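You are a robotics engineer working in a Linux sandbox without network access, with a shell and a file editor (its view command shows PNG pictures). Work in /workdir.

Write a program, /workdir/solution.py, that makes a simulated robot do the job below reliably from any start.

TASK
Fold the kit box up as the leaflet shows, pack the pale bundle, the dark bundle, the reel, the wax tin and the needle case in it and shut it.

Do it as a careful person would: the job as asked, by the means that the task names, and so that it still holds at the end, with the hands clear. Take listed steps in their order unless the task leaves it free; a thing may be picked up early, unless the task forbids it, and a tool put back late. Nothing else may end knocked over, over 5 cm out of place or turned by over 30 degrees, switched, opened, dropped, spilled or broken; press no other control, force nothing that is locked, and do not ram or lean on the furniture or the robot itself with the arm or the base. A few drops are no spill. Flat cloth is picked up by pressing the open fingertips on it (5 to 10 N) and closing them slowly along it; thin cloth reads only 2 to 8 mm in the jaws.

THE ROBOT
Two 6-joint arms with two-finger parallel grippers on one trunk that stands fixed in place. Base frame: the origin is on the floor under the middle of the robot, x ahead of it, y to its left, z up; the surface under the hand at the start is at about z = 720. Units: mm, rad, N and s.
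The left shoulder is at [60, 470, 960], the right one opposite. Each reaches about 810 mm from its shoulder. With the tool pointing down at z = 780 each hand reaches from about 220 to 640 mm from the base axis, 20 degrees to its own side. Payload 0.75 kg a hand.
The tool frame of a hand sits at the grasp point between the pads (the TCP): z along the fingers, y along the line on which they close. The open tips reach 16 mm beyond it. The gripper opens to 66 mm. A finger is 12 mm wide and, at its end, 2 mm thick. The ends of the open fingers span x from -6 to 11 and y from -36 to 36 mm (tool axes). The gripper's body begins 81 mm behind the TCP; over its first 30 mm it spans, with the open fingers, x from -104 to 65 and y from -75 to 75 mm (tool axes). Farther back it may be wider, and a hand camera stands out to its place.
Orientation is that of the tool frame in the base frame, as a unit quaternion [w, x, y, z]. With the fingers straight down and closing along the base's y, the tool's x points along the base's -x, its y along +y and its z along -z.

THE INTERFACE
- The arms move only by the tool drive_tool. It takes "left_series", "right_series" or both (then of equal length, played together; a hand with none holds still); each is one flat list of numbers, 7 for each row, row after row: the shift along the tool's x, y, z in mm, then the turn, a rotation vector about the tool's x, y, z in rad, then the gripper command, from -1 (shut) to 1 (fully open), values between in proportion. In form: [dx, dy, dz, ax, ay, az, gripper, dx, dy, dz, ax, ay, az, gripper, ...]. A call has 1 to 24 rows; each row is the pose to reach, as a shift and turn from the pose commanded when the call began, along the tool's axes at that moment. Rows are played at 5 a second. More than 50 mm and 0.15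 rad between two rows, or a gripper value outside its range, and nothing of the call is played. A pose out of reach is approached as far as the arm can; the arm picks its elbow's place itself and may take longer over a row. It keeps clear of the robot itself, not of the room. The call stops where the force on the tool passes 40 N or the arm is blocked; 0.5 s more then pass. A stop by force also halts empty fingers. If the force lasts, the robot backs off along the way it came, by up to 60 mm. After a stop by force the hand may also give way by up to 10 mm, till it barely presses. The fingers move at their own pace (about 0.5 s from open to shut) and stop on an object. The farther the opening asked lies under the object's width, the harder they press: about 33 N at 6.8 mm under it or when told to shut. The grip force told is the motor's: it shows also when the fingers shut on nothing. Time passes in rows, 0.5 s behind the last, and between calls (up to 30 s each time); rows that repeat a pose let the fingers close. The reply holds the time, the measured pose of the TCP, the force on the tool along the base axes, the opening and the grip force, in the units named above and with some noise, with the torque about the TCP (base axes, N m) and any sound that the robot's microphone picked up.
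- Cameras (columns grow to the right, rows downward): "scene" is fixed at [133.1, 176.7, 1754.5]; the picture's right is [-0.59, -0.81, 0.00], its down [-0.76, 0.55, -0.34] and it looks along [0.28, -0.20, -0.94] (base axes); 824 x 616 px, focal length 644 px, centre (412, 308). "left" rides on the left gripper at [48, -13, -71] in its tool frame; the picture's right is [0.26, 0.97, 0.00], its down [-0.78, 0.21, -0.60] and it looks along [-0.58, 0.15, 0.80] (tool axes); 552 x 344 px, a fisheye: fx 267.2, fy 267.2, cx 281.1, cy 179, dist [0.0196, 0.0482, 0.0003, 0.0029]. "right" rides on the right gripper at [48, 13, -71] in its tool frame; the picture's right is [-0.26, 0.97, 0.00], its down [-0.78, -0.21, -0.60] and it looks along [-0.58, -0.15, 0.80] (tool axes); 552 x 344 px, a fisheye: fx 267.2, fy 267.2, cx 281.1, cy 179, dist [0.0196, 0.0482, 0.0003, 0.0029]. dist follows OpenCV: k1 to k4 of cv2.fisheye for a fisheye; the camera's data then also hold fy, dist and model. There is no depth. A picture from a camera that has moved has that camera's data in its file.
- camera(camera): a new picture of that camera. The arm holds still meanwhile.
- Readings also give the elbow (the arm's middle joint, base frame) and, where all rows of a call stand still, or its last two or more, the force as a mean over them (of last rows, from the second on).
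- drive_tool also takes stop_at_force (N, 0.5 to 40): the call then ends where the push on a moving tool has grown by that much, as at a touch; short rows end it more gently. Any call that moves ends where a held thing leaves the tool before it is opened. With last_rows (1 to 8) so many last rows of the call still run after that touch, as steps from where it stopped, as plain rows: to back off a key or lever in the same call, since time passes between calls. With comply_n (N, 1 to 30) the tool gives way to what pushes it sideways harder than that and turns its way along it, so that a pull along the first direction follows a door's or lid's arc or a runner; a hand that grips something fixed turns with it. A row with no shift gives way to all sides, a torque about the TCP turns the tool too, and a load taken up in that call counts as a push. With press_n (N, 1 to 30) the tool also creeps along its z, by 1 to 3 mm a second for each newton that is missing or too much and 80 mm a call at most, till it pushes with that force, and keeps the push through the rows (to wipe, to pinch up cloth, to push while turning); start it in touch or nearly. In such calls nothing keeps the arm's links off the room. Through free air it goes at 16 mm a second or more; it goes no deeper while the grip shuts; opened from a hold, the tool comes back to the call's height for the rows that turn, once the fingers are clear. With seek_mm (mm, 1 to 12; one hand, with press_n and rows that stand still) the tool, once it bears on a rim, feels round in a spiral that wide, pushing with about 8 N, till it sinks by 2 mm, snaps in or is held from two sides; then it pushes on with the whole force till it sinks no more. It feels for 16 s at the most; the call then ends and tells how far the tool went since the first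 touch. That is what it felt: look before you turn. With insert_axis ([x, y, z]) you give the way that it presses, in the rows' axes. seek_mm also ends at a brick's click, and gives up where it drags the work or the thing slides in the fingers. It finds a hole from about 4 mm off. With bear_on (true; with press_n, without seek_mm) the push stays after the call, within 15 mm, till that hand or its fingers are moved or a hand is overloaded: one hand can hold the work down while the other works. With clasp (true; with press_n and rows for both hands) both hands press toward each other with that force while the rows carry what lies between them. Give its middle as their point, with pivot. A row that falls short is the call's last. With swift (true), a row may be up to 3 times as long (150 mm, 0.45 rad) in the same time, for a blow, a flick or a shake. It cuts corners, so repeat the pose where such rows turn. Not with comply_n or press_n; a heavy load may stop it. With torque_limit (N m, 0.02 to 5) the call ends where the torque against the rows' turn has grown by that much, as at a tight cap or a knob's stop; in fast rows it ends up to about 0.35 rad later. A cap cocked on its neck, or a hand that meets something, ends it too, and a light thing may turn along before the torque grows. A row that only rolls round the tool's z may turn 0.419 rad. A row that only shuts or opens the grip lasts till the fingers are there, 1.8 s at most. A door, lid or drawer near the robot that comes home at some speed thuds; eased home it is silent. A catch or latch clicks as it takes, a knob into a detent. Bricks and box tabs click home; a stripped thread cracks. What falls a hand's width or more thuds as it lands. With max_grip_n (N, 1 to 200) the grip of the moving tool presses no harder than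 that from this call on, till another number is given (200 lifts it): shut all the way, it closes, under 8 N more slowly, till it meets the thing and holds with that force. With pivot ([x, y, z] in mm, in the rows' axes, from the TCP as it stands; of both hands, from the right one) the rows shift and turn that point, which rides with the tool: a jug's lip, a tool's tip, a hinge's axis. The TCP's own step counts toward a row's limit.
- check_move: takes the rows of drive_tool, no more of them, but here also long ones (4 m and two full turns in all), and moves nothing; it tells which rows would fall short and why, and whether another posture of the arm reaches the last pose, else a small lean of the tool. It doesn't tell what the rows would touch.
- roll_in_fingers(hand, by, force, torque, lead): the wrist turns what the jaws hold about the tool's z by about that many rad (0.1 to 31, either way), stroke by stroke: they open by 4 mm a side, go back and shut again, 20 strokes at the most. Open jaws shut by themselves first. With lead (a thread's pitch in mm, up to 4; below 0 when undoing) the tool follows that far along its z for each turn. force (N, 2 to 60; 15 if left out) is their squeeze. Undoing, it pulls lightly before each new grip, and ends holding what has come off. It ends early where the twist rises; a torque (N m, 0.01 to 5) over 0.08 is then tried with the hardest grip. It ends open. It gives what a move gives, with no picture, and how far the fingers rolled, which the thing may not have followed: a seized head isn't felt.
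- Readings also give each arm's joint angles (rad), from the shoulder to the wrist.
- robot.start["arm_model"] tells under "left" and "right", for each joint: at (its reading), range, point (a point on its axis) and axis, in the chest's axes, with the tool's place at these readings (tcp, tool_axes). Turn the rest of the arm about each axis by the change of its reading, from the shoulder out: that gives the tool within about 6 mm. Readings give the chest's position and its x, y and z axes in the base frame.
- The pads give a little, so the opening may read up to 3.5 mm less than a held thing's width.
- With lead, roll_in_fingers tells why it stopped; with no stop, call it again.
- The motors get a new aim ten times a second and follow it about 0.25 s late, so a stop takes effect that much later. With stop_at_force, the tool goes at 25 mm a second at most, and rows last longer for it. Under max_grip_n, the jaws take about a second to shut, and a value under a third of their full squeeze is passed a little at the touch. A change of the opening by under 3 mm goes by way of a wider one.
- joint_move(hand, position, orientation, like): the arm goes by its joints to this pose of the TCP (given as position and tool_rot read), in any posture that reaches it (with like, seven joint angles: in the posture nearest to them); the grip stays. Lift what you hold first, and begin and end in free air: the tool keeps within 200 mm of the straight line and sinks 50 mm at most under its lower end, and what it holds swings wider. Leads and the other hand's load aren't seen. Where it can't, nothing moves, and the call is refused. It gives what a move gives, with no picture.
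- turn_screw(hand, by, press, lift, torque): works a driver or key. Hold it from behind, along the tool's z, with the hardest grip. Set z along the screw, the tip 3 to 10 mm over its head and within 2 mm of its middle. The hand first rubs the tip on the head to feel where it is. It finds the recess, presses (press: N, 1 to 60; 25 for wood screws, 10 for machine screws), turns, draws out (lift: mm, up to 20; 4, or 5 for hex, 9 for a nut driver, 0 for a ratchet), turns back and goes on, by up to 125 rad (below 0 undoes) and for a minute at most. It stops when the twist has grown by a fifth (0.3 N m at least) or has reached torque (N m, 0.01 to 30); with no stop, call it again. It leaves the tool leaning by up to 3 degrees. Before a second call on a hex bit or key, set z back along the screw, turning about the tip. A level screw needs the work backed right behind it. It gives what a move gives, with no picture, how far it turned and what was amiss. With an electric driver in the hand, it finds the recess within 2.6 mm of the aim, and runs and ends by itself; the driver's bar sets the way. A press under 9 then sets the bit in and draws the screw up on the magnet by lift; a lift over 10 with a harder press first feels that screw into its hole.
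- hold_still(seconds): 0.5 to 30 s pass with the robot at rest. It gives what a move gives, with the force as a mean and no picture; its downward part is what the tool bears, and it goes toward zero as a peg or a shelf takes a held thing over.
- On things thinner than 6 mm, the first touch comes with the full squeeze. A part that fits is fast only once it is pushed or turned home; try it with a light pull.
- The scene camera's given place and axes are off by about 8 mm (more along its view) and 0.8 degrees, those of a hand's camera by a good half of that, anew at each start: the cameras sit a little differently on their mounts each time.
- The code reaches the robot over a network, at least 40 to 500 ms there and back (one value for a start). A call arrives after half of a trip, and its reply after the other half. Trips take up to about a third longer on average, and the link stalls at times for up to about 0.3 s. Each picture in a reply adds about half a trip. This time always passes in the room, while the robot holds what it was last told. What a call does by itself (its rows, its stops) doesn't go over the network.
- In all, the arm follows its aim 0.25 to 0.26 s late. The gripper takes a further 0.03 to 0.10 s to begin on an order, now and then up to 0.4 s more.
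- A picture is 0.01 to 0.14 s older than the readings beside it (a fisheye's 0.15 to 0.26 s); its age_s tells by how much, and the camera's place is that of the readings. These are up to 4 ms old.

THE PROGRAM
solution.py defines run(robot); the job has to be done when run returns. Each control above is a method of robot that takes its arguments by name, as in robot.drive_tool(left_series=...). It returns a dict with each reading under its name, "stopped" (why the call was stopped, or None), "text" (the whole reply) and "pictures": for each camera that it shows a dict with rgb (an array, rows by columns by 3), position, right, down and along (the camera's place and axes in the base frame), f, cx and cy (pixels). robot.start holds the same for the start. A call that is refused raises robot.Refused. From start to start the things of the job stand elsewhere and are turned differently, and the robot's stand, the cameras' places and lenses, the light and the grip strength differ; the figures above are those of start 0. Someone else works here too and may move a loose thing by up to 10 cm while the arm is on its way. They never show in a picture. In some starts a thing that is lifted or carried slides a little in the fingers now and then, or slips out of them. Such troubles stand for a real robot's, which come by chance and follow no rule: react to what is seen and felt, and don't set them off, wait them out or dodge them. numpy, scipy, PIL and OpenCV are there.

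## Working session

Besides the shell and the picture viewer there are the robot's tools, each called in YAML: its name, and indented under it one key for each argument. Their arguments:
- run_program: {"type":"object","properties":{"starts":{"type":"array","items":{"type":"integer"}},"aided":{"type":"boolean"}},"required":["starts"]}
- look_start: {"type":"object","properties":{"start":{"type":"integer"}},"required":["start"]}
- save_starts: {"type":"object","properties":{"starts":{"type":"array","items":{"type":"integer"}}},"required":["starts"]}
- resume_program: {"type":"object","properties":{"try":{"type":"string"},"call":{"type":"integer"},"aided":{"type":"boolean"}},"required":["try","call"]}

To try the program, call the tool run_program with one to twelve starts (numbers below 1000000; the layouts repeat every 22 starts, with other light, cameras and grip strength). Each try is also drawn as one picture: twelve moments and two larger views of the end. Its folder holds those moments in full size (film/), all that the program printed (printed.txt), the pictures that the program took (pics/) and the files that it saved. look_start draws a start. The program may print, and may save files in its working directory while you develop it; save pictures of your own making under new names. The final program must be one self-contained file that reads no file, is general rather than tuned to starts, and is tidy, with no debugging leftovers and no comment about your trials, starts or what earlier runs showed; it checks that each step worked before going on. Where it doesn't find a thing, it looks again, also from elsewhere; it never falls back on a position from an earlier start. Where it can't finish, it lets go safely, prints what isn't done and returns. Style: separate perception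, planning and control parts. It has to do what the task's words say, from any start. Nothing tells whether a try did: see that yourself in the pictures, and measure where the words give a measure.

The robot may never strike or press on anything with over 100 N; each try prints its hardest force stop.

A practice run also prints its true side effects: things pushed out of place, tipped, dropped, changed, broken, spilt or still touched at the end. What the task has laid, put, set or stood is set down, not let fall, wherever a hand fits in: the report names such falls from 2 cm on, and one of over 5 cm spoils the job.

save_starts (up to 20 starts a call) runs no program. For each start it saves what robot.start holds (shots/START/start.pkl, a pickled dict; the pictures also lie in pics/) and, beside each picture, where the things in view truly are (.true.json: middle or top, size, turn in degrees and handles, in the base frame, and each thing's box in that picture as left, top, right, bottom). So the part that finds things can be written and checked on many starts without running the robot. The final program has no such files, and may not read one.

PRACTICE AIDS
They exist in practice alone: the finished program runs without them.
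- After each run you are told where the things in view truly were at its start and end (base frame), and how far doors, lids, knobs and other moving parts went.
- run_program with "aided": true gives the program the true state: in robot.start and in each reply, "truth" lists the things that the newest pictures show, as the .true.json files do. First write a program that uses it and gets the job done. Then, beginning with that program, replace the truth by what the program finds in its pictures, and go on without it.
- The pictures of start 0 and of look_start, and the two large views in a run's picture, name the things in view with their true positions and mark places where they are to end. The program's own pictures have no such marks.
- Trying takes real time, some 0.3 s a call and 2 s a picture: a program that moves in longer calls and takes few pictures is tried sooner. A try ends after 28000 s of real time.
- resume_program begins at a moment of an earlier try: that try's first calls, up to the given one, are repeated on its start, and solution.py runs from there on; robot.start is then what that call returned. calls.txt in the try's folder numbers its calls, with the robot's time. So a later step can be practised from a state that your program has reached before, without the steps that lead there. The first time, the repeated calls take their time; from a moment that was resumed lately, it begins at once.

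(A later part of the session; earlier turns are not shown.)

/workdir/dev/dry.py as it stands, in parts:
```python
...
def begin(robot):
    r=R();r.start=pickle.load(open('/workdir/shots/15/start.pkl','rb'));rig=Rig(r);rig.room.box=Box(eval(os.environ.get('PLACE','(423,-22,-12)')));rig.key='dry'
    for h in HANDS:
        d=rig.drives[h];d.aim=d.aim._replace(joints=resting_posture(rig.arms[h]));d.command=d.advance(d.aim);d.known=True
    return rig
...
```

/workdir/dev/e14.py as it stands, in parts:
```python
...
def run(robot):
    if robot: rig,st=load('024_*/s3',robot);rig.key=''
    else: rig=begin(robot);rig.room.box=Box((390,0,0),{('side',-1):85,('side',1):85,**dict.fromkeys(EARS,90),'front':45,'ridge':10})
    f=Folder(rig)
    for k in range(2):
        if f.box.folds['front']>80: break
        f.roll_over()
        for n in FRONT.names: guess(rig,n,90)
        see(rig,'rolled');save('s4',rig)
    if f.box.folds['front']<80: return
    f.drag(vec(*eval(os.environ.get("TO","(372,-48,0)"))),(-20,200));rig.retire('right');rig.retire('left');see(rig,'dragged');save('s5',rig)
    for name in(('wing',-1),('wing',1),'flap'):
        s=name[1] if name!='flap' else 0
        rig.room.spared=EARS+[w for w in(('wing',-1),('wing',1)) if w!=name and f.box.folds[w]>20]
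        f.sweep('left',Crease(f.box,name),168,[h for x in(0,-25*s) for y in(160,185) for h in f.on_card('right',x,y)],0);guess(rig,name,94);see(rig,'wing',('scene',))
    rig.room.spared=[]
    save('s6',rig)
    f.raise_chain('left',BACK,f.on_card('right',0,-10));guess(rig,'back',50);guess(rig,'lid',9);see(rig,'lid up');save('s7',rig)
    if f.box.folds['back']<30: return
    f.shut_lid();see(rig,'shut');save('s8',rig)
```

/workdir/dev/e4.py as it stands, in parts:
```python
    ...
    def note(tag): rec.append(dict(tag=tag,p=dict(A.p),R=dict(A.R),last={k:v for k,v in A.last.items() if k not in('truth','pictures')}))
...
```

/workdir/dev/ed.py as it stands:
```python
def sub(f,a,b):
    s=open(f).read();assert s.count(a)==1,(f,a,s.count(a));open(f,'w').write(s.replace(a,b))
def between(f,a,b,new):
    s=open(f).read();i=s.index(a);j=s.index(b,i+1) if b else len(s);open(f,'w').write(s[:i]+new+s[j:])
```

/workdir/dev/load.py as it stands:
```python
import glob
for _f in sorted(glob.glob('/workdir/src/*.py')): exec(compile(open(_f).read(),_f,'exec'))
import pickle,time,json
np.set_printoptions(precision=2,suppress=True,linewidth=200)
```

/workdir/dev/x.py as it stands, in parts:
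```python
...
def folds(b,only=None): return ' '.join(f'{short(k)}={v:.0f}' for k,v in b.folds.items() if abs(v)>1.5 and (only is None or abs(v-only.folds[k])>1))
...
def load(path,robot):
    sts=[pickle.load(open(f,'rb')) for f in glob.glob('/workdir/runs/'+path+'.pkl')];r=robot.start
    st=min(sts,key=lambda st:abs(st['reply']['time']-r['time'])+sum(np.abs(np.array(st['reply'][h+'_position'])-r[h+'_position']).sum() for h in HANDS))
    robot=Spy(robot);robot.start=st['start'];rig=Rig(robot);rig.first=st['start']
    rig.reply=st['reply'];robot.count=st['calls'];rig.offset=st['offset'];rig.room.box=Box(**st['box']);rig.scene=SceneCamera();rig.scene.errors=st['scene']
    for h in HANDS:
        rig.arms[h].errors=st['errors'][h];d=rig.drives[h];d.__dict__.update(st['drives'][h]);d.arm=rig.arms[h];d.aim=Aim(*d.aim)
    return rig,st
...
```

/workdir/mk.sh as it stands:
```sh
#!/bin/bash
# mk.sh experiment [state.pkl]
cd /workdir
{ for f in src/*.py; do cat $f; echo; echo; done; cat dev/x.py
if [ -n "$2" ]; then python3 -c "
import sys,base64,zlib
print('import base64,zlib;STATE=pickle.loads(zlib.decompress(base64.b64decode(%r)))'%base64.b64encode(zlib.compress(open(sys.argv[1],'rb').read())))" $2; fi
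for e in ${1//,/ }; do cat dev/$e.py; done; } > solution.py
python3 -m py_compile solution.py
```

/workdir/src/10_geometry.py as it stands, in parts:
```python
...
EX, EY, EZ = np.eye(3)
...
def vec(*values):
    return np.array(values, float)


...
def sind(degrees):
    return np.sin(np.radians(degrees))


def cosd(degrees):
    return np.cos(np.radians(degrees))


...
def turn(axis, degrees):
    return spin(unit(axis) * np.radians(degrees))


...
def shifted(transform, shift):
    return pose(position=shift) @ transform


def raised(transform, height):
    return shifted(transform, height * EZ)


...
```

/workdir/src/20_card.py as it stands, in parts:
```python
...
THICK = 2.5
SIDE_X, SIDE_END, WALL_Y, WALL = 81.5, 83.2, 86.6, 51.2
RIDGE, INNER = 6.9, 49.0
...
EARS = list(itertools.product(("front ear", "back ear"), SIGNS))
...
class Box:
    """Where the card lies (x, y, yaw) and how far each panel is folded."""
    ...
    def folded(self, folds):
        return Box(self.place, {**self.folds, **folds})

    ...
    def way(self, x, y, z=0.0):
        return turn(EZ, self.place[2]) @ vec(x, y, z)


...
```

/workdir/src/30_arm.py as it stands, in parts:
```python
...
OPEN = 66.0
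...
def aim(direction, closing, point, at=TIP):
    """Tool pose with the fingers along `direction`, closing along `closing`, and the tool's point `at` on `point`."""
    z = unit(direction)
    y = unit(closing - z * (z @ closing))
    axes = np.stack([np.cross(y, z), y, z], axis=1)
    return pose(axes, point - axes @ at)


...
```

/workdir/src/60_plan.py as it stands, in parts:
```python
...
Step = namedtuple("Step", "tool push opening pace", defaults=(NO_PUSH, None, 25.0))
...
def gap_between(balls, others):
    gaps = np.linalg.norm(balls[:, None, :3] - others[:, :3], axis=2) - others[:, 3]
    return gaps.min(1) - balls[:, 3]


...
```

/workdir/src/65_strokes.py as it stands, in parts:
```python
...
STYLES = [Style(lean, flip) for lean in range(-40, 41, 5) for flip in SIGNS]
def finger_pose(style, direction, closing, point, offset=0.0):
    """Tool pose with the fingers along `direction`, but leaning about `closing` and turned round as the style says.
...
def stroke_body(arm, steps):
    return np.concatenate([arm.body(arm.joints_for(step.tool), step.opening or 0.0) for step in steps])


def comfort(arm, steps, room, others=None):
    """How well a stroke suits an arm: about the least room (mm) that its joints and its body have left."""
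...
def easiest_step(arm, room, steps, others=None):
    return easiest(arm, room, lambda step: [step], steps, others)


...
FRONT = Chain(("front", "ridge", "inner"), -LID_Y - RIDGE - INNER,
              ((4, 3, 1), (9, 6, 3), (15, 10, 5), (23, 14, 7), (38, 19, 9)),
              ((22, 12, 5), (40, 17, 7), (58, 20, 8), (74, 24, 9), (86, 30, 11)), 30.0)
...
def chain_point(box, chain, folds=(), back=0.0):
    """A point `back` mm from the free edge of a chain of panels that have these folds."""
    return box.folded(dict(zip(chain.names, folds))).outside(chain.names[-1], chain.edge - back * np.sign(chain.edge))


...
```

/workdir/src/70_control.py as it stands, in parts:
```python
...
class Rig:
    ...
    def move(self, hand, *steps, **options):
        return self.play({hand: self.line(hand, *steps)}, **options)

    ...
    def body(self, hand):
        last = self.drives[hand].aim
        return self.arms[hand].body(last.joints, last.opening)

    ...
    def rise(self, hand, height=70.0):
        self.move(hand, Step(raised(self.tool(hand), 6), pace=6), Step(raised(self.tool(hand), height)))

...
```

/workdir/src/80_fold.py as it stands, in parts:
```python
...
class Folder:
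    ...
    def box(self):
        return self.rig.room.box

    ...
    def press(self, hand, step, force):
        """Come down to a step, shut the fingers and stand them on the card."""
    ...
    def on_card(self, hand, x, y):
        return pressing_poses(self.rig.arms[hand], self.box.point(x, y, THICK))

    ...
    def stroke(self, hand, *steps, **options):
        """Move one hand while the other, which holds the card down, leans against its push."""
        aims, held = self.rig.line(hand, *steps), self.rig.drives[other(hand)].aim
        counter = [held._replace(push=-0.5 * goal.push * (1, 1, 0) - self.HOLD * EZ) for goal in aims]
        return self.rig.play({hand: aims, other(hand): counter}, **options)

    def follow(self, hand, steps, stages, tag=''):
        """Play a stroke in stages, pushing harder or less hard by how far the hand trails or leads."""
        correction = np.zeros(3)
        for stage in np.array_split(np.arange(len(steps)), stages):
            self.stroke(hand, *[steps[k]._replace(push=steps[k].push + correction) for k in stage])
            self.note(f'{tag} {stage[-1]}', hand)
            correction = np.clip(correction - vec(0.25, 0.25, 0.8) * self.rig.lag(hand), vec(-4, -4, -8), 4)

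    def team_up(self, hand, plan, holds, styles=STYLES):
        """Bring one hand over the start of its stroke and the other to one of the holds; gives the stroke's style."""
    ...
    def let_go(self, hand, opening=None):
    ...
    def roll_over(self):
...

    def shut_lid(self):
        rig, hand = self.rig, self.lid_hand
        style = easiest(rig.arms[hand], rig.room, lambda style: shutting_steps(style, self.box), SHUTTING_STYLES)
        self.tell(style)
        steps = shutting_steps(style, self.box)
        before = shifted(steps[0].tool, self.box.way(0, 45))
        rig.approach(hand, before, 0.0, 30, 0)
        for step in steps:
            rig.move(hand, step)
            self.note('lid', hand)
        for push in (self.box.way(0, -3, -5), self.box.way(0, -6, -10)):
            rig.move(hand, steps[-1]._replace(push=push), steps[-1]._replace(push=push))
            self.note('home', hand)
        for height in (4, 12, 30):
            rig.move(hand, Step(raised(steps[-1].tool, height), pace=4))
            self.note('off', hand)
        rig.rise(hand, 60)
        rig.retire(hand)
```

View /workdir/start0/pics/000_scene.png

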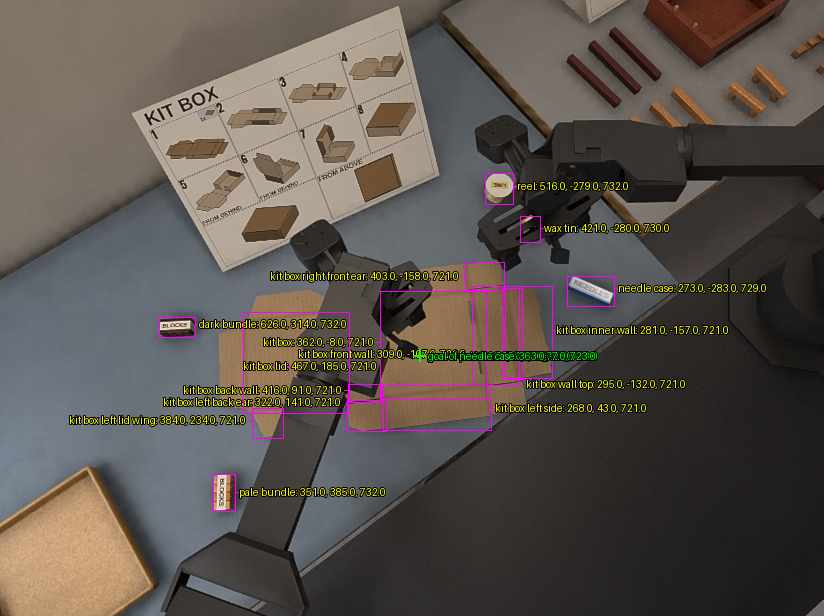

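```bash
cd /workdir && tail -32 runs/024_start13/log.txt | cut -c1-190; echo ----; cat runs/025_start13/log.txt | cut -c1-190; echo ----; cat runs/026_start13/log.txt | cut -c1-190
```

```text
saved s2 after call 447
   Style(lean=5, flip=-1) 34.0
  down     r [   4.5 -167.1    3.6] lag [-0.3 -0.1 -0.2] F [-2 -2 13] w 65.8 | holder [ 0.3 -0.2  0.1] #463 
  shove    r [   4.  -165.6    3.6] lag [-0.4 -0.1  0. ] F [ -5 -14  13] w 66.0 | holder [ 0.4 -0.3 -0. ] #465 
  shove    r [   2.8 -161.9    3.4] lag [-1.2  2.3 -0.2] F [ -3 -15  12] w 66.1 | holder [ 0.4 -0.3 -0.1] #467 
  shove    r [   3.  -161.4    3.3] lag [ 0.1 -1.  -0.1] F [ -4 -20  15] w 66.1 | holder [ 0.8 -0.5 -0.1] #469 
   offset 0.43168156360869653 -0.5124609288452575
  lifted   r [  -0.3 -114.1   86.5] lag [-3.3  5.3  0.3] F [ 2 -2 -6] w 66.0 | holder [ 0.8 -0.5 -0. ] #471 inner=10 ridge=22 front=40 feL=78
## measure t=747 call 474 [409.1  -1.4   2.9] front=13 ridge=8 sL=83 feL=73 beL=92 sR=83 feR=90 beR=89
   1       r [   1.2 -110.7   73.1] lag [-3.6  6.1 -0.5] F [ 2 -1 -7] w 66.0 | holder [ 0.9 -0.8 -0. ] #477 inner=7 ridge=18 front=44 feL=80
   3       r [  3.1 -74.2  92.4] lag [-1.7  1.6 -0.7] F [-7 -9  2] w 30.2 | holder [ 0.9 -0.8 -0. ] #479 inner=6 ridge=17 front=80
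   4       r [  3.3 -52.4  88. ] lag [-1.4 -0.1 -1.2] F [ -9 -11   2] w 30.4 | holder [ 1.1 -0.8 -0. ] #481 inner=9 ridge=22 front=91 feR=97
## measure t=759 call 485 [409.3  -1.6   2.7] front=44 ridge=10 sL=83 feL=73 beL=92 sR=83 feR=90 beR=89
## measure t=765 call 489 [408.8  -1.3   2.8] front=44 ridge=10 sL=83 feL=92 beL=92 sR=83 feR=90 beR=89
## front t=769 call 491 [408.8  -1.3   2.8] front=44 ridge=10 sL=83 feL=92 beL=92 sR=83 feR=90 beR=89
saved s3 after call 491
   Style(lean=-5, flip=1) 34.0
   0       r [   6.2 -172.5   63.6] lag [ 1.4 -0.1 -0.3] F [-2  0  3] w 7.2 | holder [ 0.3 -0.2  0.2] #507 
   1       r [  -0.9 -112.2   85.5] lag [-5.6  2.1 -0.8] F [-6 -6  2] w 7.1 | holder [ 0.3 -0.2  0.2] #509 ridge=12 front=74
   2       r [  1.4 -84.7  87.7] lag [-3.3  5.7  1.3] F [-3 -4  3] w 16.1 | holder [ 0.4 -0.2  0.2] #511 inner=5 ridge=15 front=91
   3       r [  2.7 -72.9  74.5] lag [-2.   4.8  1.4] F [-8 -6  5] w 38.4 | holder [ 0.4 -0.3  0.2] #513 inner=13 ridge=38 front=92 feR=102 feL=102
   4       r [  3.5 -69.1  58.2] lag [-1.2  3.5 -0.3] F [-7 -5  7] w 47.6 | holder [ 0.5 -0.3  0.2] #515 inner=15 ridge=58 front=92 feR=101 feL=101
   5       r [  3.6 -71.5  38.8] lag [-1.1 -0.8 -3.4] F [-6 -3  6] w 47.7 | holder [ 0.4 -0.4  0.2] #517 ridge=90 inner=16 front=86 feR=96 feL=95 sR=91
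   6       r [  5.1 -75.   28.3] lag [ 0.4 -3.1 -2.4] F [-6 -2  7] w 39.2 | holder [ 0.4 -0.4  0.2] #519 ridge=87 inner=45 front=87 sR=92
   7       r [  6.4 -77.3  23.5] lag [ 1.7 -1.7 -0.8] F [-8 -5  5] w 27.3 | holder [ 0.4 -0.4  0.2] #521 ridge=97 inner=52 front=88 feL=90 sR=91
   8       r [  7.8 -79.   22.1] lag [3.1 0.2 1.2] F [-5 -6  6] w 20.5 | holder [ 0.5 -0.3  0.2] #523 inner=61 ridge=98 front=89 feL=90 sR=91
  squeezed r [  8.1 -79.7  21.8] lag [3.3 3.4 3.9] F [ -1 -10  10] w 19.3 | holder [ 0.5 -0.3  0.1] #525 inner=63 ridge=97 front=89 feL=90 sR=91
  opened   r [ -2.  -75.9  18.9] lag [-6.7  7.3  1.1] F [2 3 2] w 28.1 | holder [ 0.4 -0.4  0.2] #527 inner=57 front=88 ridge=94 feL=90 sR=90
## measure t=813 call 530 [409.6  -1.8   2.5] front=51 ridge=55 inner=33 sL=83 feL=90 beL=92 sR=83 feR=89 beR=89
## measure t=819 call 534 [407.1   1.5   2.6] front=51 ridge=55 inner=33 sL=91 feL=90 beL=92 sR=83 feR=89 beR=89
## end t=825 call 540 [407.1   1.4   2.6] front=51 ridge=55 inner=33 sL=91 feL=90 beL=92 sR=83 feR=89 beR=89
saved s4 after call 540
----
   Style(lean=-15, flip=1) 34.0
   1       r [   3.3 -109.8   91.5] lag [-1.3  0.9  0.2] F [-5 -6  1] w 0.0 | holder [ 0.3 -0.1  0.1] #507 front=73
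   3       r [  3.6 -74.7  75.8] lag [-1.   2.1  0.6] F [-5 -8  4] w 41.1 | holder [ 0.3 -0.2 -0. ] #509 inner=13 ridge=38 front=91 feR=100 feL=97
   5       r [  3.8 -66.6  45.9] lag [-0.8  2.6  2. ] F [-3 -4  9] w 49.8 | holder [ 0.4 -0.2 -0. ] #511 ridge=61 inner=34 front=91 feR=98 feL=98
   7       r [  4.1 -70.3  30.5] lag [-0.5  1.9 -1.2] F [-5 -8  5] w 37.6 | holder [ 0.4 -0.3 -0. ] #513 inner=71 ridge=62 front=91 feR=94 sR=86
   8       r [  3.3 -72.6  30.9] lag [-1.3  4.5 -0.9] F [ -6 -10   4] w 41.4 | holder [ 0.5 -0.3 -0. ] #515 inner=77 ridge=63 front=90 feR=93 sR=87
  squeezed r [  7.9 -85.   33.5] lag [ 3.3 -2.8  9.6] F [-5 -6 18] w 12.9 | holder [ 1.4  0.8 -0.2] #517 ridge=67 inner=113 front=90 feL=90 sR=88
  squeezed r [  8.  -84.   33.8] lag [ 3.4 -0.6 12.9] F [-1 -2  9] w 9.3 | holder [ 1.6  0.9 -0.2] #519 ridge=60 inner=120 front=90 feL=90 sR=88
  squeezed r [  9.6 -82.5  33.1] lag [ 5.  -1.3 14.9] F [-3 -5 14] w 7.9 | holder [ 2.3  1.4 -0.3] #521 ridge=60 inner=120 front=90 feL=90 sR=88
  opened   r [  8.1 -74.6  33. ] lag [ 3.6  6.6 14.8] F [-1 -1  3] w 30.1 | holder [ 2.1  1.2 -0.1] #523 ridge=47 inner=93 front=87 feL=89 sR=87
## measure t=812 call 526 [413.4  -0.2   3.5] front=52 ridge=36 inner=67 sL=83 feL=89 beL=92 sR=86 feR=89 beR=88
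## measure t=818 call 530 [411.8   2.4   3.3] front=52 ridge=36 inner=66 sL=88 feL=89 beL=92 sR=83 feR=89 beR=88
## rolled t=824 call 536 [412.    2.5   3.5] front=52 ridge=36 inner=66 sL=88 feL=89 beL=92 sR=83 feR=89 beR=88
saved s4 after call 536
----
   Style(lean=-10, flip=1) 34.0
   1       r [   3.7 -110.5   75.7] lag [-1.   0.4 -0.2] F [-7 -6  2] w 0.0 | holder [ 0.4 -0.1 -0. ] #505 front=73
   3       r [  3.3 -79.1  69.3] lag [-1.4  3.6  1.5] F [-6 -9  6] w 27.7 | holder [ 0.4 -0.1 -0.1] #507 inner=12 ridge=35 front=92 feR=110 feL=106
   5       r [  3.2 -78.3  44.2] lag [-1.4 -1.1 -3.5] F [-5 -4  8] w 34.1 | holder [ 0.5 -0.2 -0.1] #509 ridge=93 inner=13 front=84 sR=90
   !! 510 drive_tool ['stopped in row 4 (right hand): the held thing left the tool; the commanded pose is now the measured one']
   7       r [  4.6 -76.5  31. ] lag [0. 0. 0.] F [ 6  8 -2] w 29.0 #511 ridge=92 inner=46 front=88 feL=90 sR=89
   9       r [  7.3 -77.4  36.8] lag [2.6 4.5 9.5] F [-7 -9  4] w 33.4 | holder [-0.   0.1 -0.3] #513 ridge=96 inner=43 front=88 feL=90 sR=90
  squeezed r [  9.5 -80.9  37.3] lag [ 4.8  4.5 14.9] F [7 7 5] w 19.2 | holder [ 0.8  0.6 -0.4] #515 ridge=95 inner=63 front=90 sR=90
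  squeezed r [  9.6 -80.9  38.9] lag [ 4.9  2.3 18.3] F [2 2 8] w 15.3 | holder [ 0.9  0.7 -0.4] #517 ridge=94 inner=64 front=90 sR=90
  squeezed r [ 10.1 -80.4  40.1] lag [ 5.5  0.8 20.3] F [ 0 -1 12] w 12.9 | holder [ 1.1  0.9 -0.4] #519 ridge=94 front=90 inner=64 sR=90
  eased    r [ 12.1 -79.5  35.8] lag [ 7.4  3.7 23. ] F [-10 -13  27] w 14.9 | holder [ 1.4  1.1 -0.5] #521 ridge=94 front=90 inner=64 sR=90
  seated   r [ 12.3 -79.9  35.2] lag [ 7.6  3.3 22.4] F [-8 -9 32] w 15.1 | holder [ 1.4  1.1 -0.5] #523 ridge=97 front=90 inner=61 sR=90
  opened   r [ 10.2 -78.1  33.8] lag [-2.1  1.8 -1.4] F [ 0  2 -5] w 30.6 | holder [ 1.3  1.1 -0.4] #525 ridge=87 inner=52 front=87 feL=90 sR=89
## measure t=817 call 528 [412.6  -0.4   3.1] front=51 ridge=55 inner=36 sL=91 feL=92 beL=92 sR=83 feR=89 beR=88
## measure t=824 call 533 [412.2   0.2   3. ] front=51 ridge=55 inner=36 sL=91 feL=90 beL=92 sR=83 feR=89 beR=88
## rolled t=830 call 540 [412.2   0.2   3. ] front=51 ridge=55 inner=36 sL=91 feL=90 beL=92 sR=83 feR=89 beR=88
saved s4 after call 540
   Style(lean=-15, flip=1) 34.0
   1       r [  3.3 -90.3  63.3] lag [-1.3  1.7  0.2] F [-5 -7  3] w 9.9 | holder [ 0.4 -0.3 -0.1] #555 ridge=57 front=63
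   3       r [  2.5 -68.5  63.1] lag [-2.1 11.2  8.7] F [-5 -7 11] w 34.7 | holder [ 0.5 -0.3 -0.1] #557 ridge=68 front=79 feR=106 sR=86
   5       r [  3.  -71.6  59.9] lag [-1.6  5.7 11.9] F [-8 -2 29] w 31.8 | holder [ 0.9 -0.4 -0.2] #559 inner=28 ridge=83 front=76 feR=104 sR=92
   !! 560 drive_tool ['stopped in row 3 (right hand): the force on the tool passed its limit at 40 N (the readings are from after the stop); the commanded pose is now the measured one']
   7       r [  3.7 -69.8  59.4] lag [0. 0. 0.] F [4 6 2] w 32.3 #561 inner=34 ridge=78 front=75 feR=102 sR=91
   9       r [  6.5 -72.5  51.2] lag [ 1.9  9.2 23.5] F [-13  -9  30] w 31.0 | holder [ 0.4 -0.2 -0.6] #563 inner=80 ridge=42 front=74 feR=95 feL=97 sR=92
  squeezed r [  4.4 -62.1  47.6] lag [-0.2 23.2 24.9] F [ 6 15 12] w 0.0 | holder [-0.6 -2.2 -0.5] #565 inner=75 ridge=47 front=74 feR=94 feL=97 sR=91
  squeezed r [  4.2 -62.1  47.4] lag [-0.4 21.1 26.3] F [ 5 10 12] w 0.0 | holder [-0.6 -2.2 -0.5] #567 inner=73 ridge=49 front=74 feR=93 feL=97 sR=91
  squeezed r [  4.2 -62.1  47.7] lag [-0.4 19.1 27.5] F [ 3  9 11] w 0.0 | holder [-0.5 -2.2 -0.5] #569 inner=72 ridge=49 front=74 feR=93 feL=97 sR=91
  eased    r [  4.2 -55.5  46.9] lag [-0.4 27.7 33.7] F [-8 -4 31] w 12.2 | holder [-0.4 -2.5 -0.7] #571 inner=77 ridge=46 front=76 feR=92 feL=97 sR=90
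  seated   r [  4.9 -58.4  42.1] lag [ 0.3 24.8 28.9] F [-7 -1 32] w 0.0 | holder [-0.4 -2.5 -0.6] #573 inner=91 ridge=35 front=81 feR=94 feL=97 sR=90
  opened   r [  1.8 -47.   45.5] lag [-3.1 11.4  3.4] F [1 6 0] w 29.5 | holder [-2.  -4.4 -0.3] #575 inner=71 ridge=52 front=79 feL=97 sR=90
## measure t=879 call 578 [412.9  -8.7   2.5] front=51 ridge=55 inner=48 sL=92 feL=92 beL=92 sR=83 feR=87 beR=88
## measure t=886 call 583 [412.9  -8.4   2.7] front=51 ridge=55 inner=48 sL=92 feL=92 beL=92 sR=83 feR=87 beR=88
## rolled t=893 call 590 [413.   -8.2   2.6] front=51 ridge=55 inner=48 sL=92 feL=92 beL=92 sR=83 feR=87 beR=88
saved s4 after call 590
```

```bash
cd /workdir && cat src/40_vision.py; python3 - <<'E'
import json
t=json.load(open('/workdir/shots/15/pics/000_scene.true.json')) if False else None
import glob
f=sorted(glob.glob('/workdir/shots/15/**/*scene.true.json',recursive=True))[0]
T=json.load(open(f))
print(json.dumps(T)[:2500])
E
```

```text
# ======================================================================================
# Perception: pictures and edges
# ======================================================================================

Edges = namedtuple("Edges", "points seen normals owners")


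class View:
    """A picture, its lens and the planes in which edges are sought."""

    def __init__(self, camera, picture):
        self.camera, self.lens, self.reported = camera, picture, camera_pose(picture)
        self.rgb = picture["rgb"].astype(np.float32)
        red, green, blue = cv2.split(cv2.GaussianBlur(self.rgb, (0, 0), 0.8))
        self.light, self.warmth = red + green + blue, red - blue
        self.tint = self.warmth / (self.light + 30)

    def project(self, eye, points):
        """Pixels of points in the room, seen from the camera pose `eye`."""
        lens, local = self.lens, (points - eye[:3, 3]) @ eye[:3, :3]
        if lens.get("model") == "fisheye":
            radius = np.hypot(local[..., 0], local[..., 1]) + 1e-9
            angle = np.minimum(np.arctan2(radius, local[..., 2]), 1.5)
            scale = self._fisheye(angle) / radius
        else:
            scale = 1 / np.maximum(local[..., 2], 1)
        return local[..., :2] * scale[..., None] * (lens["f"], lens.get("fy", lens["f"])) + (lens["cx"], lens["cy"])

    def _fisheye(self, angle):
        return angle * np.polyval([*self.lens["dist"][::-1], 1], angle ** 2)

    def shows(self, pixels, border=4):
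        size = np.array(self.light.shape[::-1])
        return ((pixels >= border) & (pixels < size - border)).all(-1)

    @staticmethod
    def sample(plane, pixels):
        grid = pixels.astype(np.float32).reshape(len(pixels), -1, 2)
        values = cv2.remap(plane, grid, None, cv2.INTER_LINEAR, borderMode=cv2.BORDER_REPLICATE)
        return values.reshape(pixels.shape[:-1] + plane.shape[2:])

    def across(self, eye, points, tangents, outward):
        """Pixels of edge points and the unit directions, in the picture, that lead outward across the edges."""
        pixels = self.project(eye, points)
        along = unit(self.project(eye, points + tangents) - pixels)
        normals = along[:, ::-1] * (1, -1)
        return pixels, normals * np.sign(((self.project(eye, points + outward) - pixels) * normals).sum(1))[:, None]

    def misfit(self, eye, edges, points=None):
        """Pixel misfit of matched edges, and its change per unit twist of the points."""
        points = edges.points if points is None else points
        pixels = self.project(eye, points)
        slope = np.stack([((self.project(eye, points + step) - pixels) * edges.normals).sum(1) for step in np.eye(3)], 1)
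        return ((edges.seen - pixels) * edges.normals).sum(1), np.c_[slope, np.cross(points, slope)]


def strongest_step(steps, allowed, offsets, least):
    """Offset of the strongest allowed step in each row (nearer ones are preferred), and whether there is one."""
    score = np.where(allowed, steps * (1 - 0.3 * (offsets / offsets[-1]) ** 2), 0)
    rows, best = np.arange(len(score)), np.clip(score.argmax(1), 1, len(offsets) - 2)
    before, peak, after = (steps[rows, best + k] for k in (-1, 0, 1))
    shift = np.clip((before - after) / np.minimum(2 * (before - 2 * peak + after), -1e-3), -0.5, 0.5)
    return offsets[best] + shift * (offsets[1] - offsets[0]), score[rows, best] > least


def card_rim(view, eye, box):
    """The card's visible edges: points, tangents, outward directions, owning panels, and which stand against the room."""
    frames, origin = box.frames(), eye[:3, 3]
    parts = [(carry(frame, RIMS[name][0]), RIMS[name][1] @ frame[:3, :3].T,
              np.tile(frame[:3, 2], (len(RIMS[name][0]), 1)), np.full(len(RIMS[name][0]), index))
             for index, (name, frame) in enumerate(frames.items())]
    points, normals, faces, owners = (np.concatenate(column) for column in zip(*parts))
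    tangents = np.cross(faces, normals)
    outward = unit(np.cross(points - origin, tangents))
    outward *= np.sign((outward * normals).sum(1))[:, None]
    distance = np.linalg.norm(points - origin, axis=1)
    seen = box.first_hit(origin, points - 0.5 * normals, frames) > distance - 4
    points = points + faces * np.sign((faces * outward).sum(1))[:, None] * THICK / 2
    seen &= view.shows(view.project(eye, points)) & ((points - origin) @ eye[:3, 2] > 20)
    free = np.isinf(box.first_hit(origin, points + outward * (distance * 4 / view.lens["f"])[:, None], frames))
    return tuple(column[seen] for column in (points, tangents, outward, owners, free))


def match_outline(view, eye, box, window):
    """Match the card's outline against the room to steps from card colour to a cooler one."""
    points, tangents, outward, owners, free = card_rim(view, eye, box)
    points, tangents, outward, owners = points[free], tangents[free], outward[free], owners[free]
    if not len(points):
        return Edges(points, points[:, :2], points[:, :2], owners)
    pixels, normals = view.across(eye, points, tangents, outward)
    offsets = np.arange(-window - 4, window + 4.1, 0.5)
    line = pixels[:, None] + offsets[:, None] * normals[:, None]
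    warmth, tint, light = (view.sample(plane, line) for plane in (view.warmth, view.tint, view.light))
    inner, outer = np.s_[:, :-16], np.s_[:, 16:]
    allowed = ((tint[inner] > 0.11) & (tint[inner] - tint[outer] > 0.1) & (tint[outer] < 0.1)
               & (light[outer] > 0.33 * light[inner]) & view.shows(line[outer], 1) & view.shows(line[inner], 1))
    offset, found = strongest_step(warmth[:, 6:-10] - warmth[:, 10:-6], allowed, offsets[8:-8], 8)
    return Edges(*(column[found] for column in (points, pixels + normals * offset[:, None], normals, owners)))


def robust_step(misfit, slopes, scale, offset, spread):
    """Least-squares step that discounts misfits beyond `scale` pixels; `offset` and `spread` give the prior."""
    step, prior = np.zeros(len(spread)), np.diag(1 / np.asarray(spread, float) ** 2)
    for widen in (3, 2, 1.4, 1, 1):
        weights = 1 / (1 + ((misfit - slopes @ step) / (scale * widen)) ** 2) ** 2 / max(scale, 1) ** 2
        step = np.linalg.solve(slopes.T @ (slopes * weights[:, None]) + prior,
                               slopes.T @ (weights * misfit) - prior @ offset)
    return step


def align_view(view, eye, box, windows):
    """Move the camera pose `eye` till the card's outline fits the picture; gives the edges that fit."""
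    moved = np.zeros(6)
    for window in windows:
        now = eye @ nudge(moved)
        edges = match_outline(view, now, box, window)
        misfit, slopes = view.misfit(now, edges)
        moved += robust_step(misfit, -slopes @ twists(now), window / 4, moved, vec(8, 8, 8, 2.5, 2.5, 2.5))
    good = abs(view.misfit(eye @ nudge(moved), edges)[0]) < 1.5
    return Edges(*(column[good] for column in edges))


def _finger_edges():
    """Points, tangents and outward directions of the open fingertips' outlines, in the tool frame."""
    rows = []
    for s in SIGNS:
        near, far = TIP + vec(4.75, s * OPEN / 2, 0), TIP + vec(-4.75, s * OPEN / 2, 0)
        lines = ((far, EX, (1.5, 8), -s * EY),
                 (far + 0.15 * s * EY, vec(-0.363, 0.1 * s, -1), (2, 22), -EX),
                 (near + 3.97 * s * EY, vec(0.202, 0.442 * s, -1), (2, 14), EX))
        rows += [(start + along * t, unit(along), outward)
                 for start, along, span, outward in lines for t in np.linspace(*span, 8)]
    return tuple(np.array(column) for column in zip(*rows))


FINGER_EDGES = _finger_edges()


def match_fingers(views, mount):
    """Match the dark fingertips, which stand still in all of a hand's pictures, against what passes behind them."""
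    view, (points, tangents, outward) = views[0], FINGER_EDGES
    plane = cv2.GaussianBlur(np.percentile([v.rgb[..., 0] for v in views], 70, axis=0).astype(np.float32), (0, 0), 0.7)
    shift = np.zeros(3)
    for window in (24, 16, 10, 6, 3, 3):
        eye = pose(position=shift) @ mount
        pixels, normals = view.across(eye, points, tangents, outward)
        offsets = np.arange(-window - 1, window + 1.1, 0.5)
        light = view.sample(plane, pixels[:, None] + offsets[:, None] * normals[:, None])
        offset, found = strongest_step(light[:, 4:] - light[:, :-4], True, offsets[2:-2], 12)
        edges = Edges(points[found], (pixels + normals * offset[:, None])[found], normals[found], found[found])
        misfit, slopes = view.misfit(eye, edges)
        shift += robust_step(misfit, -slopes[:, :3], window / 4, shift, vec(5, 5, 5))
    return edges


# ======================================================================================
# Perception: calibration against the flat card
# ======================================================================================

class Calibration:
    """Finds the errors of both arms and of the scene camera from pictures of the flat card."""

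    WIDE, NARROW = (30, 30, 20, 20, 12, 12, 8, 5, 3, 3), (8, 5, 3, 3)

    def __init__(self, cameras, box):
        self.cameras, self.box = cameras, box
        self.views, self.edges, self.fingers = [], [], {}
        sizes = np.cumsum([3] + [len(camera.errors) for camera in cameras.values()])
        self.columns = {name: slice(a, b) for name, a, b in zip(cameras, sizes, sizes[1:])}

    def add(self, view):
        self.views.append(view)
        self.edges.append(self._match(view, self.WIDE))
        self._adjust()

    def finish(self):
        """Refine everything together; gives for each camera how many of its pictures fit well."""
        for hand in HANDS:
            views = [view for view in self.views if view.camera == hand]
            self.fingers[hand] = views[0], match_fingers(views, self.cameras[hand].true_mount())
        for _ in range(2):
            self._adjust()
            self.edges = [self._match(view, self.NARROW) for view in self.views]
        self._adjust()
        good = dict.fromkeys(self.cameras, 0)
        for view, edges in zip(self.views, self.edges):
            good[view.camera] += (abs(self._misfit(view, edges)[0]) < 1.2).sum() > max(30, 0.7 * len(edges.points))
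        return good

    def _match(self, view, windows):
        edges = align_view(view, self.cameras[view.camera].true_camera(view.reported)[0], self.box, windows)
        return edges._replace(points=carry(inverse(on_table(self.box.place)), edges.points))

    def _misfit(self, view, edges):
        eye, motions = self.cameras[view.camera].true_camera(view.reported)
        card = on_table(self.box.place)
        misfit, slopes = view.misfit(eye, edges, carry(card, edges.points))
        block = np.zeros((len(misfit), self.columns["scene"].stop))
        block[:, :3] = slopes @ twists(pose(position=card[:3, 3]))[:, [0, 1, 5]]
        block[:, self.columns[view.camera]] = -slopes @ motions
        return misfit, block

    def _finger_misfit(self, hand):
        (view, edges), mount = self.fingers[hand], self.cameras[hand].true_mount()
        misfit, slopes = view.misfit(mount, edges)
        block = np.zeros((len(misfit), self.columns["scene"].stop))
        block[:, self.columns[hand]][:, 12:] = -slopes @ np.c_[np.eye(6)[:, :3], twists(mount)[:, 3:]]
        return misfit, block

    def _adjust(self):
        spread = np.concatenate([(100, 100, 30)] + [3 * camera.SPREAD for camera in self.cameras.values()])
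        for scale in (20, 6, 2, 1):
            rows = [self._misfit(view, edges) for view, edges in zip(self.views, self.edges)]
            rows += [self._finger_misfit(hand) for hand in self.fingers] * 3
            errors = np.concatenate([np.zeros(3)] + [camera.errors for camera in self.cameras.values()])
            step = robust_step(*(np.concatenate(column) for column in zip(*rows)), scale, errors, spread)
            self.box.place += step[:3]
            for name, camera in self.cameras.items():
                camera.errors += step[self.columns[name]]


{"time_s": 0.0, "things": [{"name": "kit box", "centre": [423.0, -22.0, 721.0], "size": [163.0, 173.0, 3.0], "yaw": -12.0, "tilt": 0, "foot_top_z": [720.0, 723.0], "box": [324, 281, 462, 414]}, {"name": "pale bundle", "centre": [467.0, 399.0, 732.0], "size": [25.0, 51.0, 25.0], "yaw": -169.0, "tilt": 0, "foot_top_z": [720.0, 745.0], "box": [131, 462, 171, 499]}, {"name": "kit box inside", "top": [423.0, -20.0, 723.0], "size": [136.0, 136.0], "yaw": -12.0}, {"name": "dark bundle", "centre": [532.0, 443.0, 732.0], "size": [25.0, 51.0, 25.0], "yaw": -21.0, "tilt": 0, "foot_top_z": [720.0, 745.0], "box": [84, 450, 125, 475]}, {"name": "reel", "centre": [463.0, -301.0, 732.0], "size": [48.0, 48.0, 24.0], "yaw": -7.0, "tilt": 0, "foot_top_z": [720.0, 744.0]}, {"name": "wax tin", "centre": [310.0, -220.0, 730.0], "size": [46.0, 46.0, 21.0], "yaw": 170.0, "tilt": 0, "foot_top_z": [720.0, 741.0], "box": [517, 314, 547, 344]}, {"name": "needle case", "centre": [333.0, -311.0, 729.0], "size": [75.0, 22.0, 18.0], "yaw": -82.0, "tilt": 0, "foot_top_z": [720.0, 738.0], "box": [545, 267, 586, 307]}, {"name": "kit box wall top", "centre": [393.0, -160.0, 721.0], "moves": "turns", "axis": [-0.98, 0.21, 0.0], "pivot": [394.0, -157.0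, 721.0], "now": -0.0, "shut_open": [90.0, 0.0], "box": [460, 291, 494, 355]}, {"name": "kit box inner wall", "centre": [388.0, -188.0, 721.0], "handles": [[384.0, -205.0, 721.0]], "moves": "turns", "axis": [-0.98, 0.21, 0.0], "pivot": [393.0, -163.0, 721.0], "now": -0.0, "shut_open": [90.0, 0.0], "box": [466, 260, 520, 353]}, {"name": "kit box front wall", "centre": [399.0, -132.0, 721.0], "moves": "turns", "axis": [-0.98, 0.21, 0.0], "pivot": [405.0, -107.0, 721.0], "now": -0.0, "shut_open": [90.0, 0.0], "box": [421, 273, 491, 370]}, {"name": "kit box left front ear", "centre": [295.0, -110.0, 721.0], "handles": [[300.0, -134.0, 721.0]], "moves": "turns", "axis": [-0.98, 0.21, 0.0], "pivot": [300.0, -81.0, 721.0], "now": -0.0, "shut_open": [90.0, 0.0], "box": [461, 357, 504, 398]}, {"name": "kit box right front ear", "centre": [504.0, -154.0, 721.0], "handles": [[495.0, -176.0, 721.0]], "moves": "turns", "axis": [-0.98, 0.21, 0.0], "pivot": [511.0, -126.0, 721.0], "now": -0.0, "shut_open": [90.0, 0.0], "box": [407, 248, 444, 280]}, {"name": "kit box left lid wing", "centre": [374.0, 216.0, 721.0], "handles": [[362.0, 231.0, 721.0]], "moves": "turns", "axis": [0.21, 0.98, 0.0], "pivot": [393.0, 209.0, 721.0], "now": 0.0, "shut_open": [90.0, 0.0]
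```

```bash
cd /workdir && awk '/^def roll_over_steps/,/^def shutting|^# =====/' runs/025_start13/solution.py | head -40; awk '/def roll_over\(/,/let_go/' runs/025_start13/solution.py; tail -5 runs/026_start13/calls.txt | cut -c1-200
```

```text
def roll_over_steps(style, box):
    """The inner finger takes the inner wall over the ears and the outer one comes down behind the front wall.

    The jaws then shut aslant, which lifts the tabs over the floor to their slots.
    """
    inward, front = box.way(0, 1), box.point(0, -WALL_Y - THICK / 2)

    def step(point, tilt, behind, push, sink):
        lean = max(0, -tilt) * np.pi / 180 * (TABLE + WALL - point[2])
        opening = np.clip(((point - front) @ inward + behind + 0.8 * lean) / cosd(tilt), 0, OPEN)
        axes = turn(np.cross(inward, EZ), tilt)
        return Step(finger_pose(style, -axes @ EZ, axes @ inward, point, opening / 2), push * inward - sink * EZ, opening, 7)

    start = chain_point(box, FRONT, back=21)
    start -= inward * (12 + max(0, (start - chain_point(box, FRONT)) @ inward))
    table = (((64, 20, 7), 18, 10, 1, 0), ((78, 27, 10), 18, 10, 2, 0), ((87, 42, 14), 18, 8, 3, 1),
             ((89, 58, 16), 18, 7, 3, 2), ((89, 80, 18), 18, 5, 2, 3), ((89, 88, 32), 10, 3, 2, 3),
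             ((89, 88, 46), -4, 2, 2, 2), ((90, 86, 60), -20, 1, 3, 1))
    over = [step(start, 18, 10, 0, 0)] + [step(chain_point(box, FRONT, folds, 13), *row) for folds, *row in table]
    home = [step(chain_point(box, FRONT, folds, 13), tilt, -4, 2, 0)._replace(opening=0.0)
            for folds, tilt in (((90, 75, 95), -20), ((90, 70, 110), -10), ((90, 85, 95), 0))]
    return over, home


def shutting_steps(style, box):
    def roll_over(self):
        hand = self.front_hand
        style = self.team_up(hand, lambda style: roll_over_steps(style, self.box)[0], self.on_card(other(hand), 0, 45))
        over, home = roll_over_steps(style, self.box)
        self.follow(hand, over, 5)
        for step in home:
            self.stroke(hand, *[step] * 3, max_grip_n=200)
            self.note('squeezed', hand)
        self.stroke(hand, *[home[-1]._replace(opening=30.0, push=NO_PUSH)] * 3)
        self.note('opened', hand)
        self.let_go(hand)
586 890.8 s camera
587 891.9 s drive_tool
588 892.0 s camera
589 893.0 s drive_tool
590 893.2 s camera
```

```bash
cd /workdir && python3 - <<'E'
exec(open('dev/ed.py').read())
between('src/65_strokes.py','def roll_over_steps','def shutting_steps','''ROLLED = (90, 62, 112)


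def roll_over_steps(style, box, x):
    """The inner finger takes the inner wall over the ears and the outer one comes down behind the front wall.

    The finger slides toward the ridge as it goes, which keeps the ridge high and the tabs off the floor.
    """
    inward, now = box.way(0, 1), vec(*(box.folds[name] for name in FRONT.names))

    def step(folds, radius, tilt, behind, push, sink):
        point = chain_point(box, FRONT, folds, INNER - radius)
        inside = (point - box.point(0, -WALL_Y, THICK / 2)) @ box.way(0, sind(folds[0]), cosd(folds[0])) + THICK / 2
        opening = np.clip((inside + behind) / sind(folds[0] + tilt), 0, OPEN)
        axes = turn(box.way(1, 0), tilt)
        tool = finger_pose(style, -axes @ EZ, axes @ inward, point + box.way(x, 0), opening / 2)
        return Step(tool, push * inward - sink * EZ, opening, 7)

    start = step(now, 36, 18, 10, 0, 0)
    rising = (((64, 20, 7), 36, 18, 10, 1, 0), ((78, 27, 10), 36, 18, 10, 2, 0), ((87, 42, 14), 37, 18, 8, 3, 1),
              ((89, 56, 20), 38, 18, 7, 3, 2), ((89, 62, 36), 38, 18, 6, 3, 2))
    sinking = (((89, 62, 56), 37, 10, 5, 1, 3), ((90, 62, 74), 35, 2, 5, 0, 2), ((90, 62, 90), 32, -4, 4, -1, 1))
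    over = [start._replace(tool=shifted(start.tool, -18 * inward))]
    over += [step(np.maximum(folds, now), *row) for folds, *row in rising] + [step(*row) for row in sinking]
    return over, step(ROLLED, 30, -2, 0, 0, 0)


def ridge_poses(box, x):
    """Poses in which the shut fingers lie across the ridge, pointing out of the box."""
    point, poses = box.point(x, 4 - WALL_Y, WALL + 12), []
    for heading, lean, twist in itertools.product((-30, -15, 0, 15, 30), (45, 55), range(-180, 180, 45)):
        axes = turn(EZ, box.place[2] + heading - 90) @ turn(EY, -lean) @ turn(EZ, twist)
        poses.append(Step(aim(-axes[:, 2], axes[:, 1], point - 12 * axes[:, 2]), opening=0.0))
    return poses


''')
between('src/80_fold.py','    def roll_over','    def shut_lid','''    def roll_over(self):
        rig, hand, presser = self.rig, self.front_hand, self.lid_hand
        far = np.sign(self.box.way(1, 0)[0])
        style = self.team_up(hand, lambda style: roll_over_steps(style, self.box, 25 * far)[0], self.on_card(presser, 0, 45))
        over, upright = roll_over_steps(style, self.box, 25 * far)
        self.follow(hand, over, 5)
        self.stroke(hand, *[upright] * 3, max_grip_n=200)
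        self.note('upright', hand)
        self.box.folds.update(zip(FRONT.names, ROLLED))
        rig.rise(presser, 75)
        ridge = easiest_step(rig.arms[presser], rig.room, ridge_poses(self.box, -45 * far), rig.body(hand))
        self.tell(np.degrees(np.arccos(-ridge.tool[2, 2])).round(), gap_between(stroke_body(rig.arms[presser], [ridge]), rig.body(hand)).min())
        self.press(presser, ridge, self.HOLD)
        self.note('pressed', presser)
        for opening, grip in ((0.0, 200), (14.0, 200), (0.0, 200), (14.0, 200), (30.0, 200)):
            rig.move(hand, *[upright._replace(opening=opening)] * 4, max_grip_n=grip)
            self.note('jaws', hand)
            self.note('presser', presser)
        self.let_go(hand)

''')
sub('dev/e14.py','for k in range(2):','for k in range(1):')
sub('dev/e14.py',"    if f.box.folds['front']<80: return\n","    if f.box.folds['front']<80 or robot: return\n")
E
python3 dev/dry.py e14 -v | head -30; ./mk.sh e14
```

```text
   Style(lean=-5, flip=1) 34.0
   1         {'step': 0.66, 'marginl': (0.36, 1), 'hands': 164, 'rooml': 24, 'marginr': (0.41, 4), 'roomr': 66} t=16
   3         {'step': 0.15, 'marginr': (0.49, 4), 'hands': 109, 'roomr': 61, 'marginl': (0.36, 1), 'rooml': 24} t=18
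   5         {'step': 0.12, 'marginr': (0.46, 1), 'hands': 94, 'roomr': 30, 'marginl': (0.36, 1), 'rooml': 24} t=20
   7         {'step': 0.54, 'marginr': (0.34, 1), 'hands': 69, 'roomr': 32, 'marginl': (0.36, 1), 'rooml': 24} t=22
   8         {'step': 0.72, 'marginr': (0.29, 1), 'hands': 58, 'roomr': 47, 'marginl': (0.36, 1), 'rooml': 24} t=23
  upright    {'step': 0.42, 'marginr': (0.31, 1), 'hands': 65, 'roomr': 41, 'marginl': (0.36, 1), 'rooml': 24} t=24
   55.0 2.654174285955044
  pressed    {'step': 0.69, 'marginl': (0.05, 4), 'hands': -11, 'rooml': 26} t=41
  jaws       {'step': 0.0, 'marginr': (0.31, 1), 'hands': 3, 'roomr': 47} t=42
  presser    {} t=42
  jaws       {'step': 0.0, 'marginr': (0.31, 1), 'hands': 3, 'roomr': 47} t=44
  presser    {} t=44
  jaws       {'step': 0.0, 'marginr': (0.31, 1), 'hands': 3, 'roomr': 47} t=45
  presser    {} t=45
  jaws       {'step': 0.0, 'marginr': (0.31, 1), 'hands': 3, 'roomr': 47} t=47
  presser    {} t=47
  jaws       {'step': 0.0, 'marginr': (0.31, 1), 'hands': 3, 'roomr': 47} t=48
  presser    {} t=48
rolled       {'step': 0.66, 'marginr': (0.32, 1), 'hands': -25, 'roomr': 50, 'marginl': (0.05, 4), 'rooml': 30} t=61
dragged      {'step': 0.69, 'marginr': (0.28, 1), 'hands': 97, 'roomr': 34, 'marginl': (0.36, 4), 'rooml': 59} t=92
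   Style(lean=35, flip=1) 34.0
  down       {'step': 0.65, 'marginr': (0.14, 1), 'hands': 27, 'roomr': 20, 'marginl': (0.18, 4), 'rooml': 11} t=109
  shove      {'step': 0.51, 'marginl': (0.27, 4), 'hands': 49, 'rooml': 11, 'marginr': (0.14, 1), 'roomr': 20} t=110
  shove      {'step': 0.19, 'marginl': (0.27, 4), 'hands': 49, 'rooml': 11, 'marginr': (0.14, 1), 'roomr': 20} t=111
  shove      {'step': 0.08, 'marginl': (0.26, 4), 'hands': 48, 'rooml': 11, 'marginr': (0.14, 1), 'roomr': 20} t=112
   offset 1.5000000000002842 4.547473508864641e-13
  lifted     {'step': 0.24, 'marginl': (0.22, 4), 'hands': 47, 'rooml': 15, 'marginr': (0.14, 1), 'roomr': 20} t=114
   2         {'step': 0.42, 'marginl': (0.22, 4), 'hands': 44, 'rooml': 10, 'marginr': (0.14, 1), 'roomr': 20} t=120
   5         {'step': 0.15, 'marginl': (0.23, 4), 'hands': 42, 'rooml': 33, 'marginr': (0.14, 1), 'roomr': 20} t=121Traceback (most recent call last):
  File "/workdir/dev/dry.py", line 35, in <module>
    run(None)
    ~~~^^^^^^
  File "<string>", line 17, in run
  File "/workdir/src/80_fold.py", line 128, in sweep
    self.catch_edge(hand, style, crease, crease.at(crease.rest, crease.reach), lift_steps(style, crease, PRELOAD))
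    ~~~~~~~~~~~~~~~^^^^^^^^^^^^^^^^^^^^^^^^^^^^^^^^^^^^^^^^^^^^^^^^^^^^^^^^^^^^^^^^^^^^^^^^^^^^^^^^^^^^^^^^^^^^^^^
  File "/workdir/src/80_fold.py", line 113, in catch_edge
    self.tell('offset', offset @ crease.out, offset[2])
    ~~~~~~~~~^^^^^^^^^^^^^^^^^^^^^^^^^^^^^^^^^^^^^^^^^^
  File "<string>", line 45, in <lambda>
  File "<string>", line 6, in log
BrokenPipeError: [Errno 32] Broken pipe
Exception ignored on flushing sys.stdout:
BrokenPipeError: [Errno 32] Broken pipe
```

```bash
cd /workdir && cat > dev/p2.py <<'E'
def run(robot):
    rig=begin(robot);box=rig.room.box=Box((395,0,0),{('side',-1):85,('side',1):85,**dict.fromkeys(EARS,90),'front':45,'ridge':10})
    R,L=rig.arms['right'],rig.arms['left']
    for xs,xp in((45,-50),(-40,50),(0,55),(0,-55)):
        sq=[]
        for st in STYLES:
            over,up=roll_over_steps(st,box,xs);c=comfort(R,over+[up],rig.room)
            if c>5: sq.append((c,st,stroke_body(R,[up])))
        b2=box.folded(dict(zip(FRONT.names,ROLLED)));rig.room.box=b2
        pr=[]
        for heading,lean,twist in itertools.product((-45,-30,-15,0,15,30,45),(35,45,55),range(-180,180,45)):
            axes=turn(EZ,heading-90)@turn(EY,-lean)@turn(EZ,twist);s=Step(aim(-axes[:,2],axes[:,1],box.point(xp,4-WALL_Y,WALL+12)-12*axes[:,2]),opening=0.)
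            c=comfort(L,[s],rig.room)
            if c>10: pr.append((c,(heading,lean,twist),stroke_body(L,[s,s._replace(tool=raised(s.tool,30))])))
        rig.room.box=box
        res=sorted(((min(a[0],b[0],g:=gap_between(a[2],b[2]).min()),round(a[0]),round(b[0]),round(g),tuple(a[1]),b[1]) for a in sq for b in pr),reverse=True)
        print(xs,xp,len(sq),len(pr));[print('   ',r[1:]) for r in res[:4]]
E
python3 dev/dry.py p2
```

```text
45 -50 13 87
    (28, 34, 26, (0, 1), (45, 35, -90))
    (28, 35, 24, (0, 1), (45, 35, -45))
    (28, 30, 24, (0, 1), (45, 35, -180))
    (23, 35, 28, (5, 1), (45, 35, 45))
-40 50 17 47
    (21, 13, 15, (-5, -1), (0, 45, 45))
    (20, 13, 23, (-10, -1), (0, 45, 45))
    (20, 13, 17, (-10, -1), (0, 45, -135))
    (20, 13, 19, (-10, -1), (0, 45, 90))
0 55 16 45
    (10, 24, 19, (-40, -1), (15, 55, 90))
    (10, 24, 19, (-40, -1), (15, 45, 45))
    (10, 24, 18, (-40, -1), (15, 45, 90))
    (10, 23, 11, (-40, -1), (15, 45, -45))
0 -55 16 88
    (16, 34, 18, (20, 1), (45, 35, 45))
    (16, 33, 17, (20, 1), (45, 35, -90))
    (16, 18, 21, (20, 1), (45, 55, 0))
    (16, 17, 21, (20, 1), (45, 55, 90))
```

```bash
cd /workdir && sed -i 's/for xs,xp in((45,-50),(-40,50),(0,55),(0,-55))/for xs,xp in((45,-50),(40,-58))/; s/itertools.product((-45,-30,-15,0,15,30,45),(35,45,55),range(-180,180,45))/itertools.product((45,55,65,80),(25,35,45,55),(-90,90))/; s/box.point(xp,4-WALL_Y,WALL+12)-12\*axes\[:,2\]/box.point(xp,4-WALL_Y,WALL+6)/; s/res\[:4\]/res[:12]/' dev/p2.py && python3 dev/dry.py p2
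```

```text
45 -50 13 24
    (31, 30, 32, (-5, 1), (65, 45, -90))
    (31, 37, 29, (-5, 1), (65, 35, -90))
    (28, 41, 32, (0, 1), (55, 35, -90))
    (28, 41, 28, (0, 1), (55, 35, 90))
    (28, 37, 33, (0, 1), (65, 35, -90))
    (28, 33, 30, (0, 1), (45, 35, -90))
    (28, 31, 29, (0, 1), (65, 25, -90))
    (28, 30, 37, (0, 1), (65, 45, -90))
    (31, 41, 28, (-5, 1), (55, 35, -90))
    (31, 27, 31, (-5, 1), (55, 45, -90))
    (28, 27, 35, (0, 1), (55, 45, -90))
    (28, 37, 27, (0, 1), (55, 25, -90))
40 -58 16 23
    (32, 35, 32, (-5, 1), (65, 35, -90))
    (32, 39, 31, (-5, 1), (55, 35, -90))
    (30, 39, 35, (0, 1), (55, 35, -90))
    (30, 38, 30, (0, 1), (55, 25, -90))
    (30, 36, 31, (0, 1), (55, 35, 90))
    (30, 35, 36, (0, 1), (65, 35, -90))
    (30, 32, 33, (0, 1), (45, 35, -90))
    (30, 32, 32, (0, 1), (65, 25, -90))
    (32, 32, 29, (-5, 1), (45, 35, -90))
    (30, 32, 29, (0, 1), (45, 35, 90))
    (32, 36, 28, (-5, 1), (55, 35, 90))
    (30, 41, 28, (0, 1), (45, 25, -90))
```

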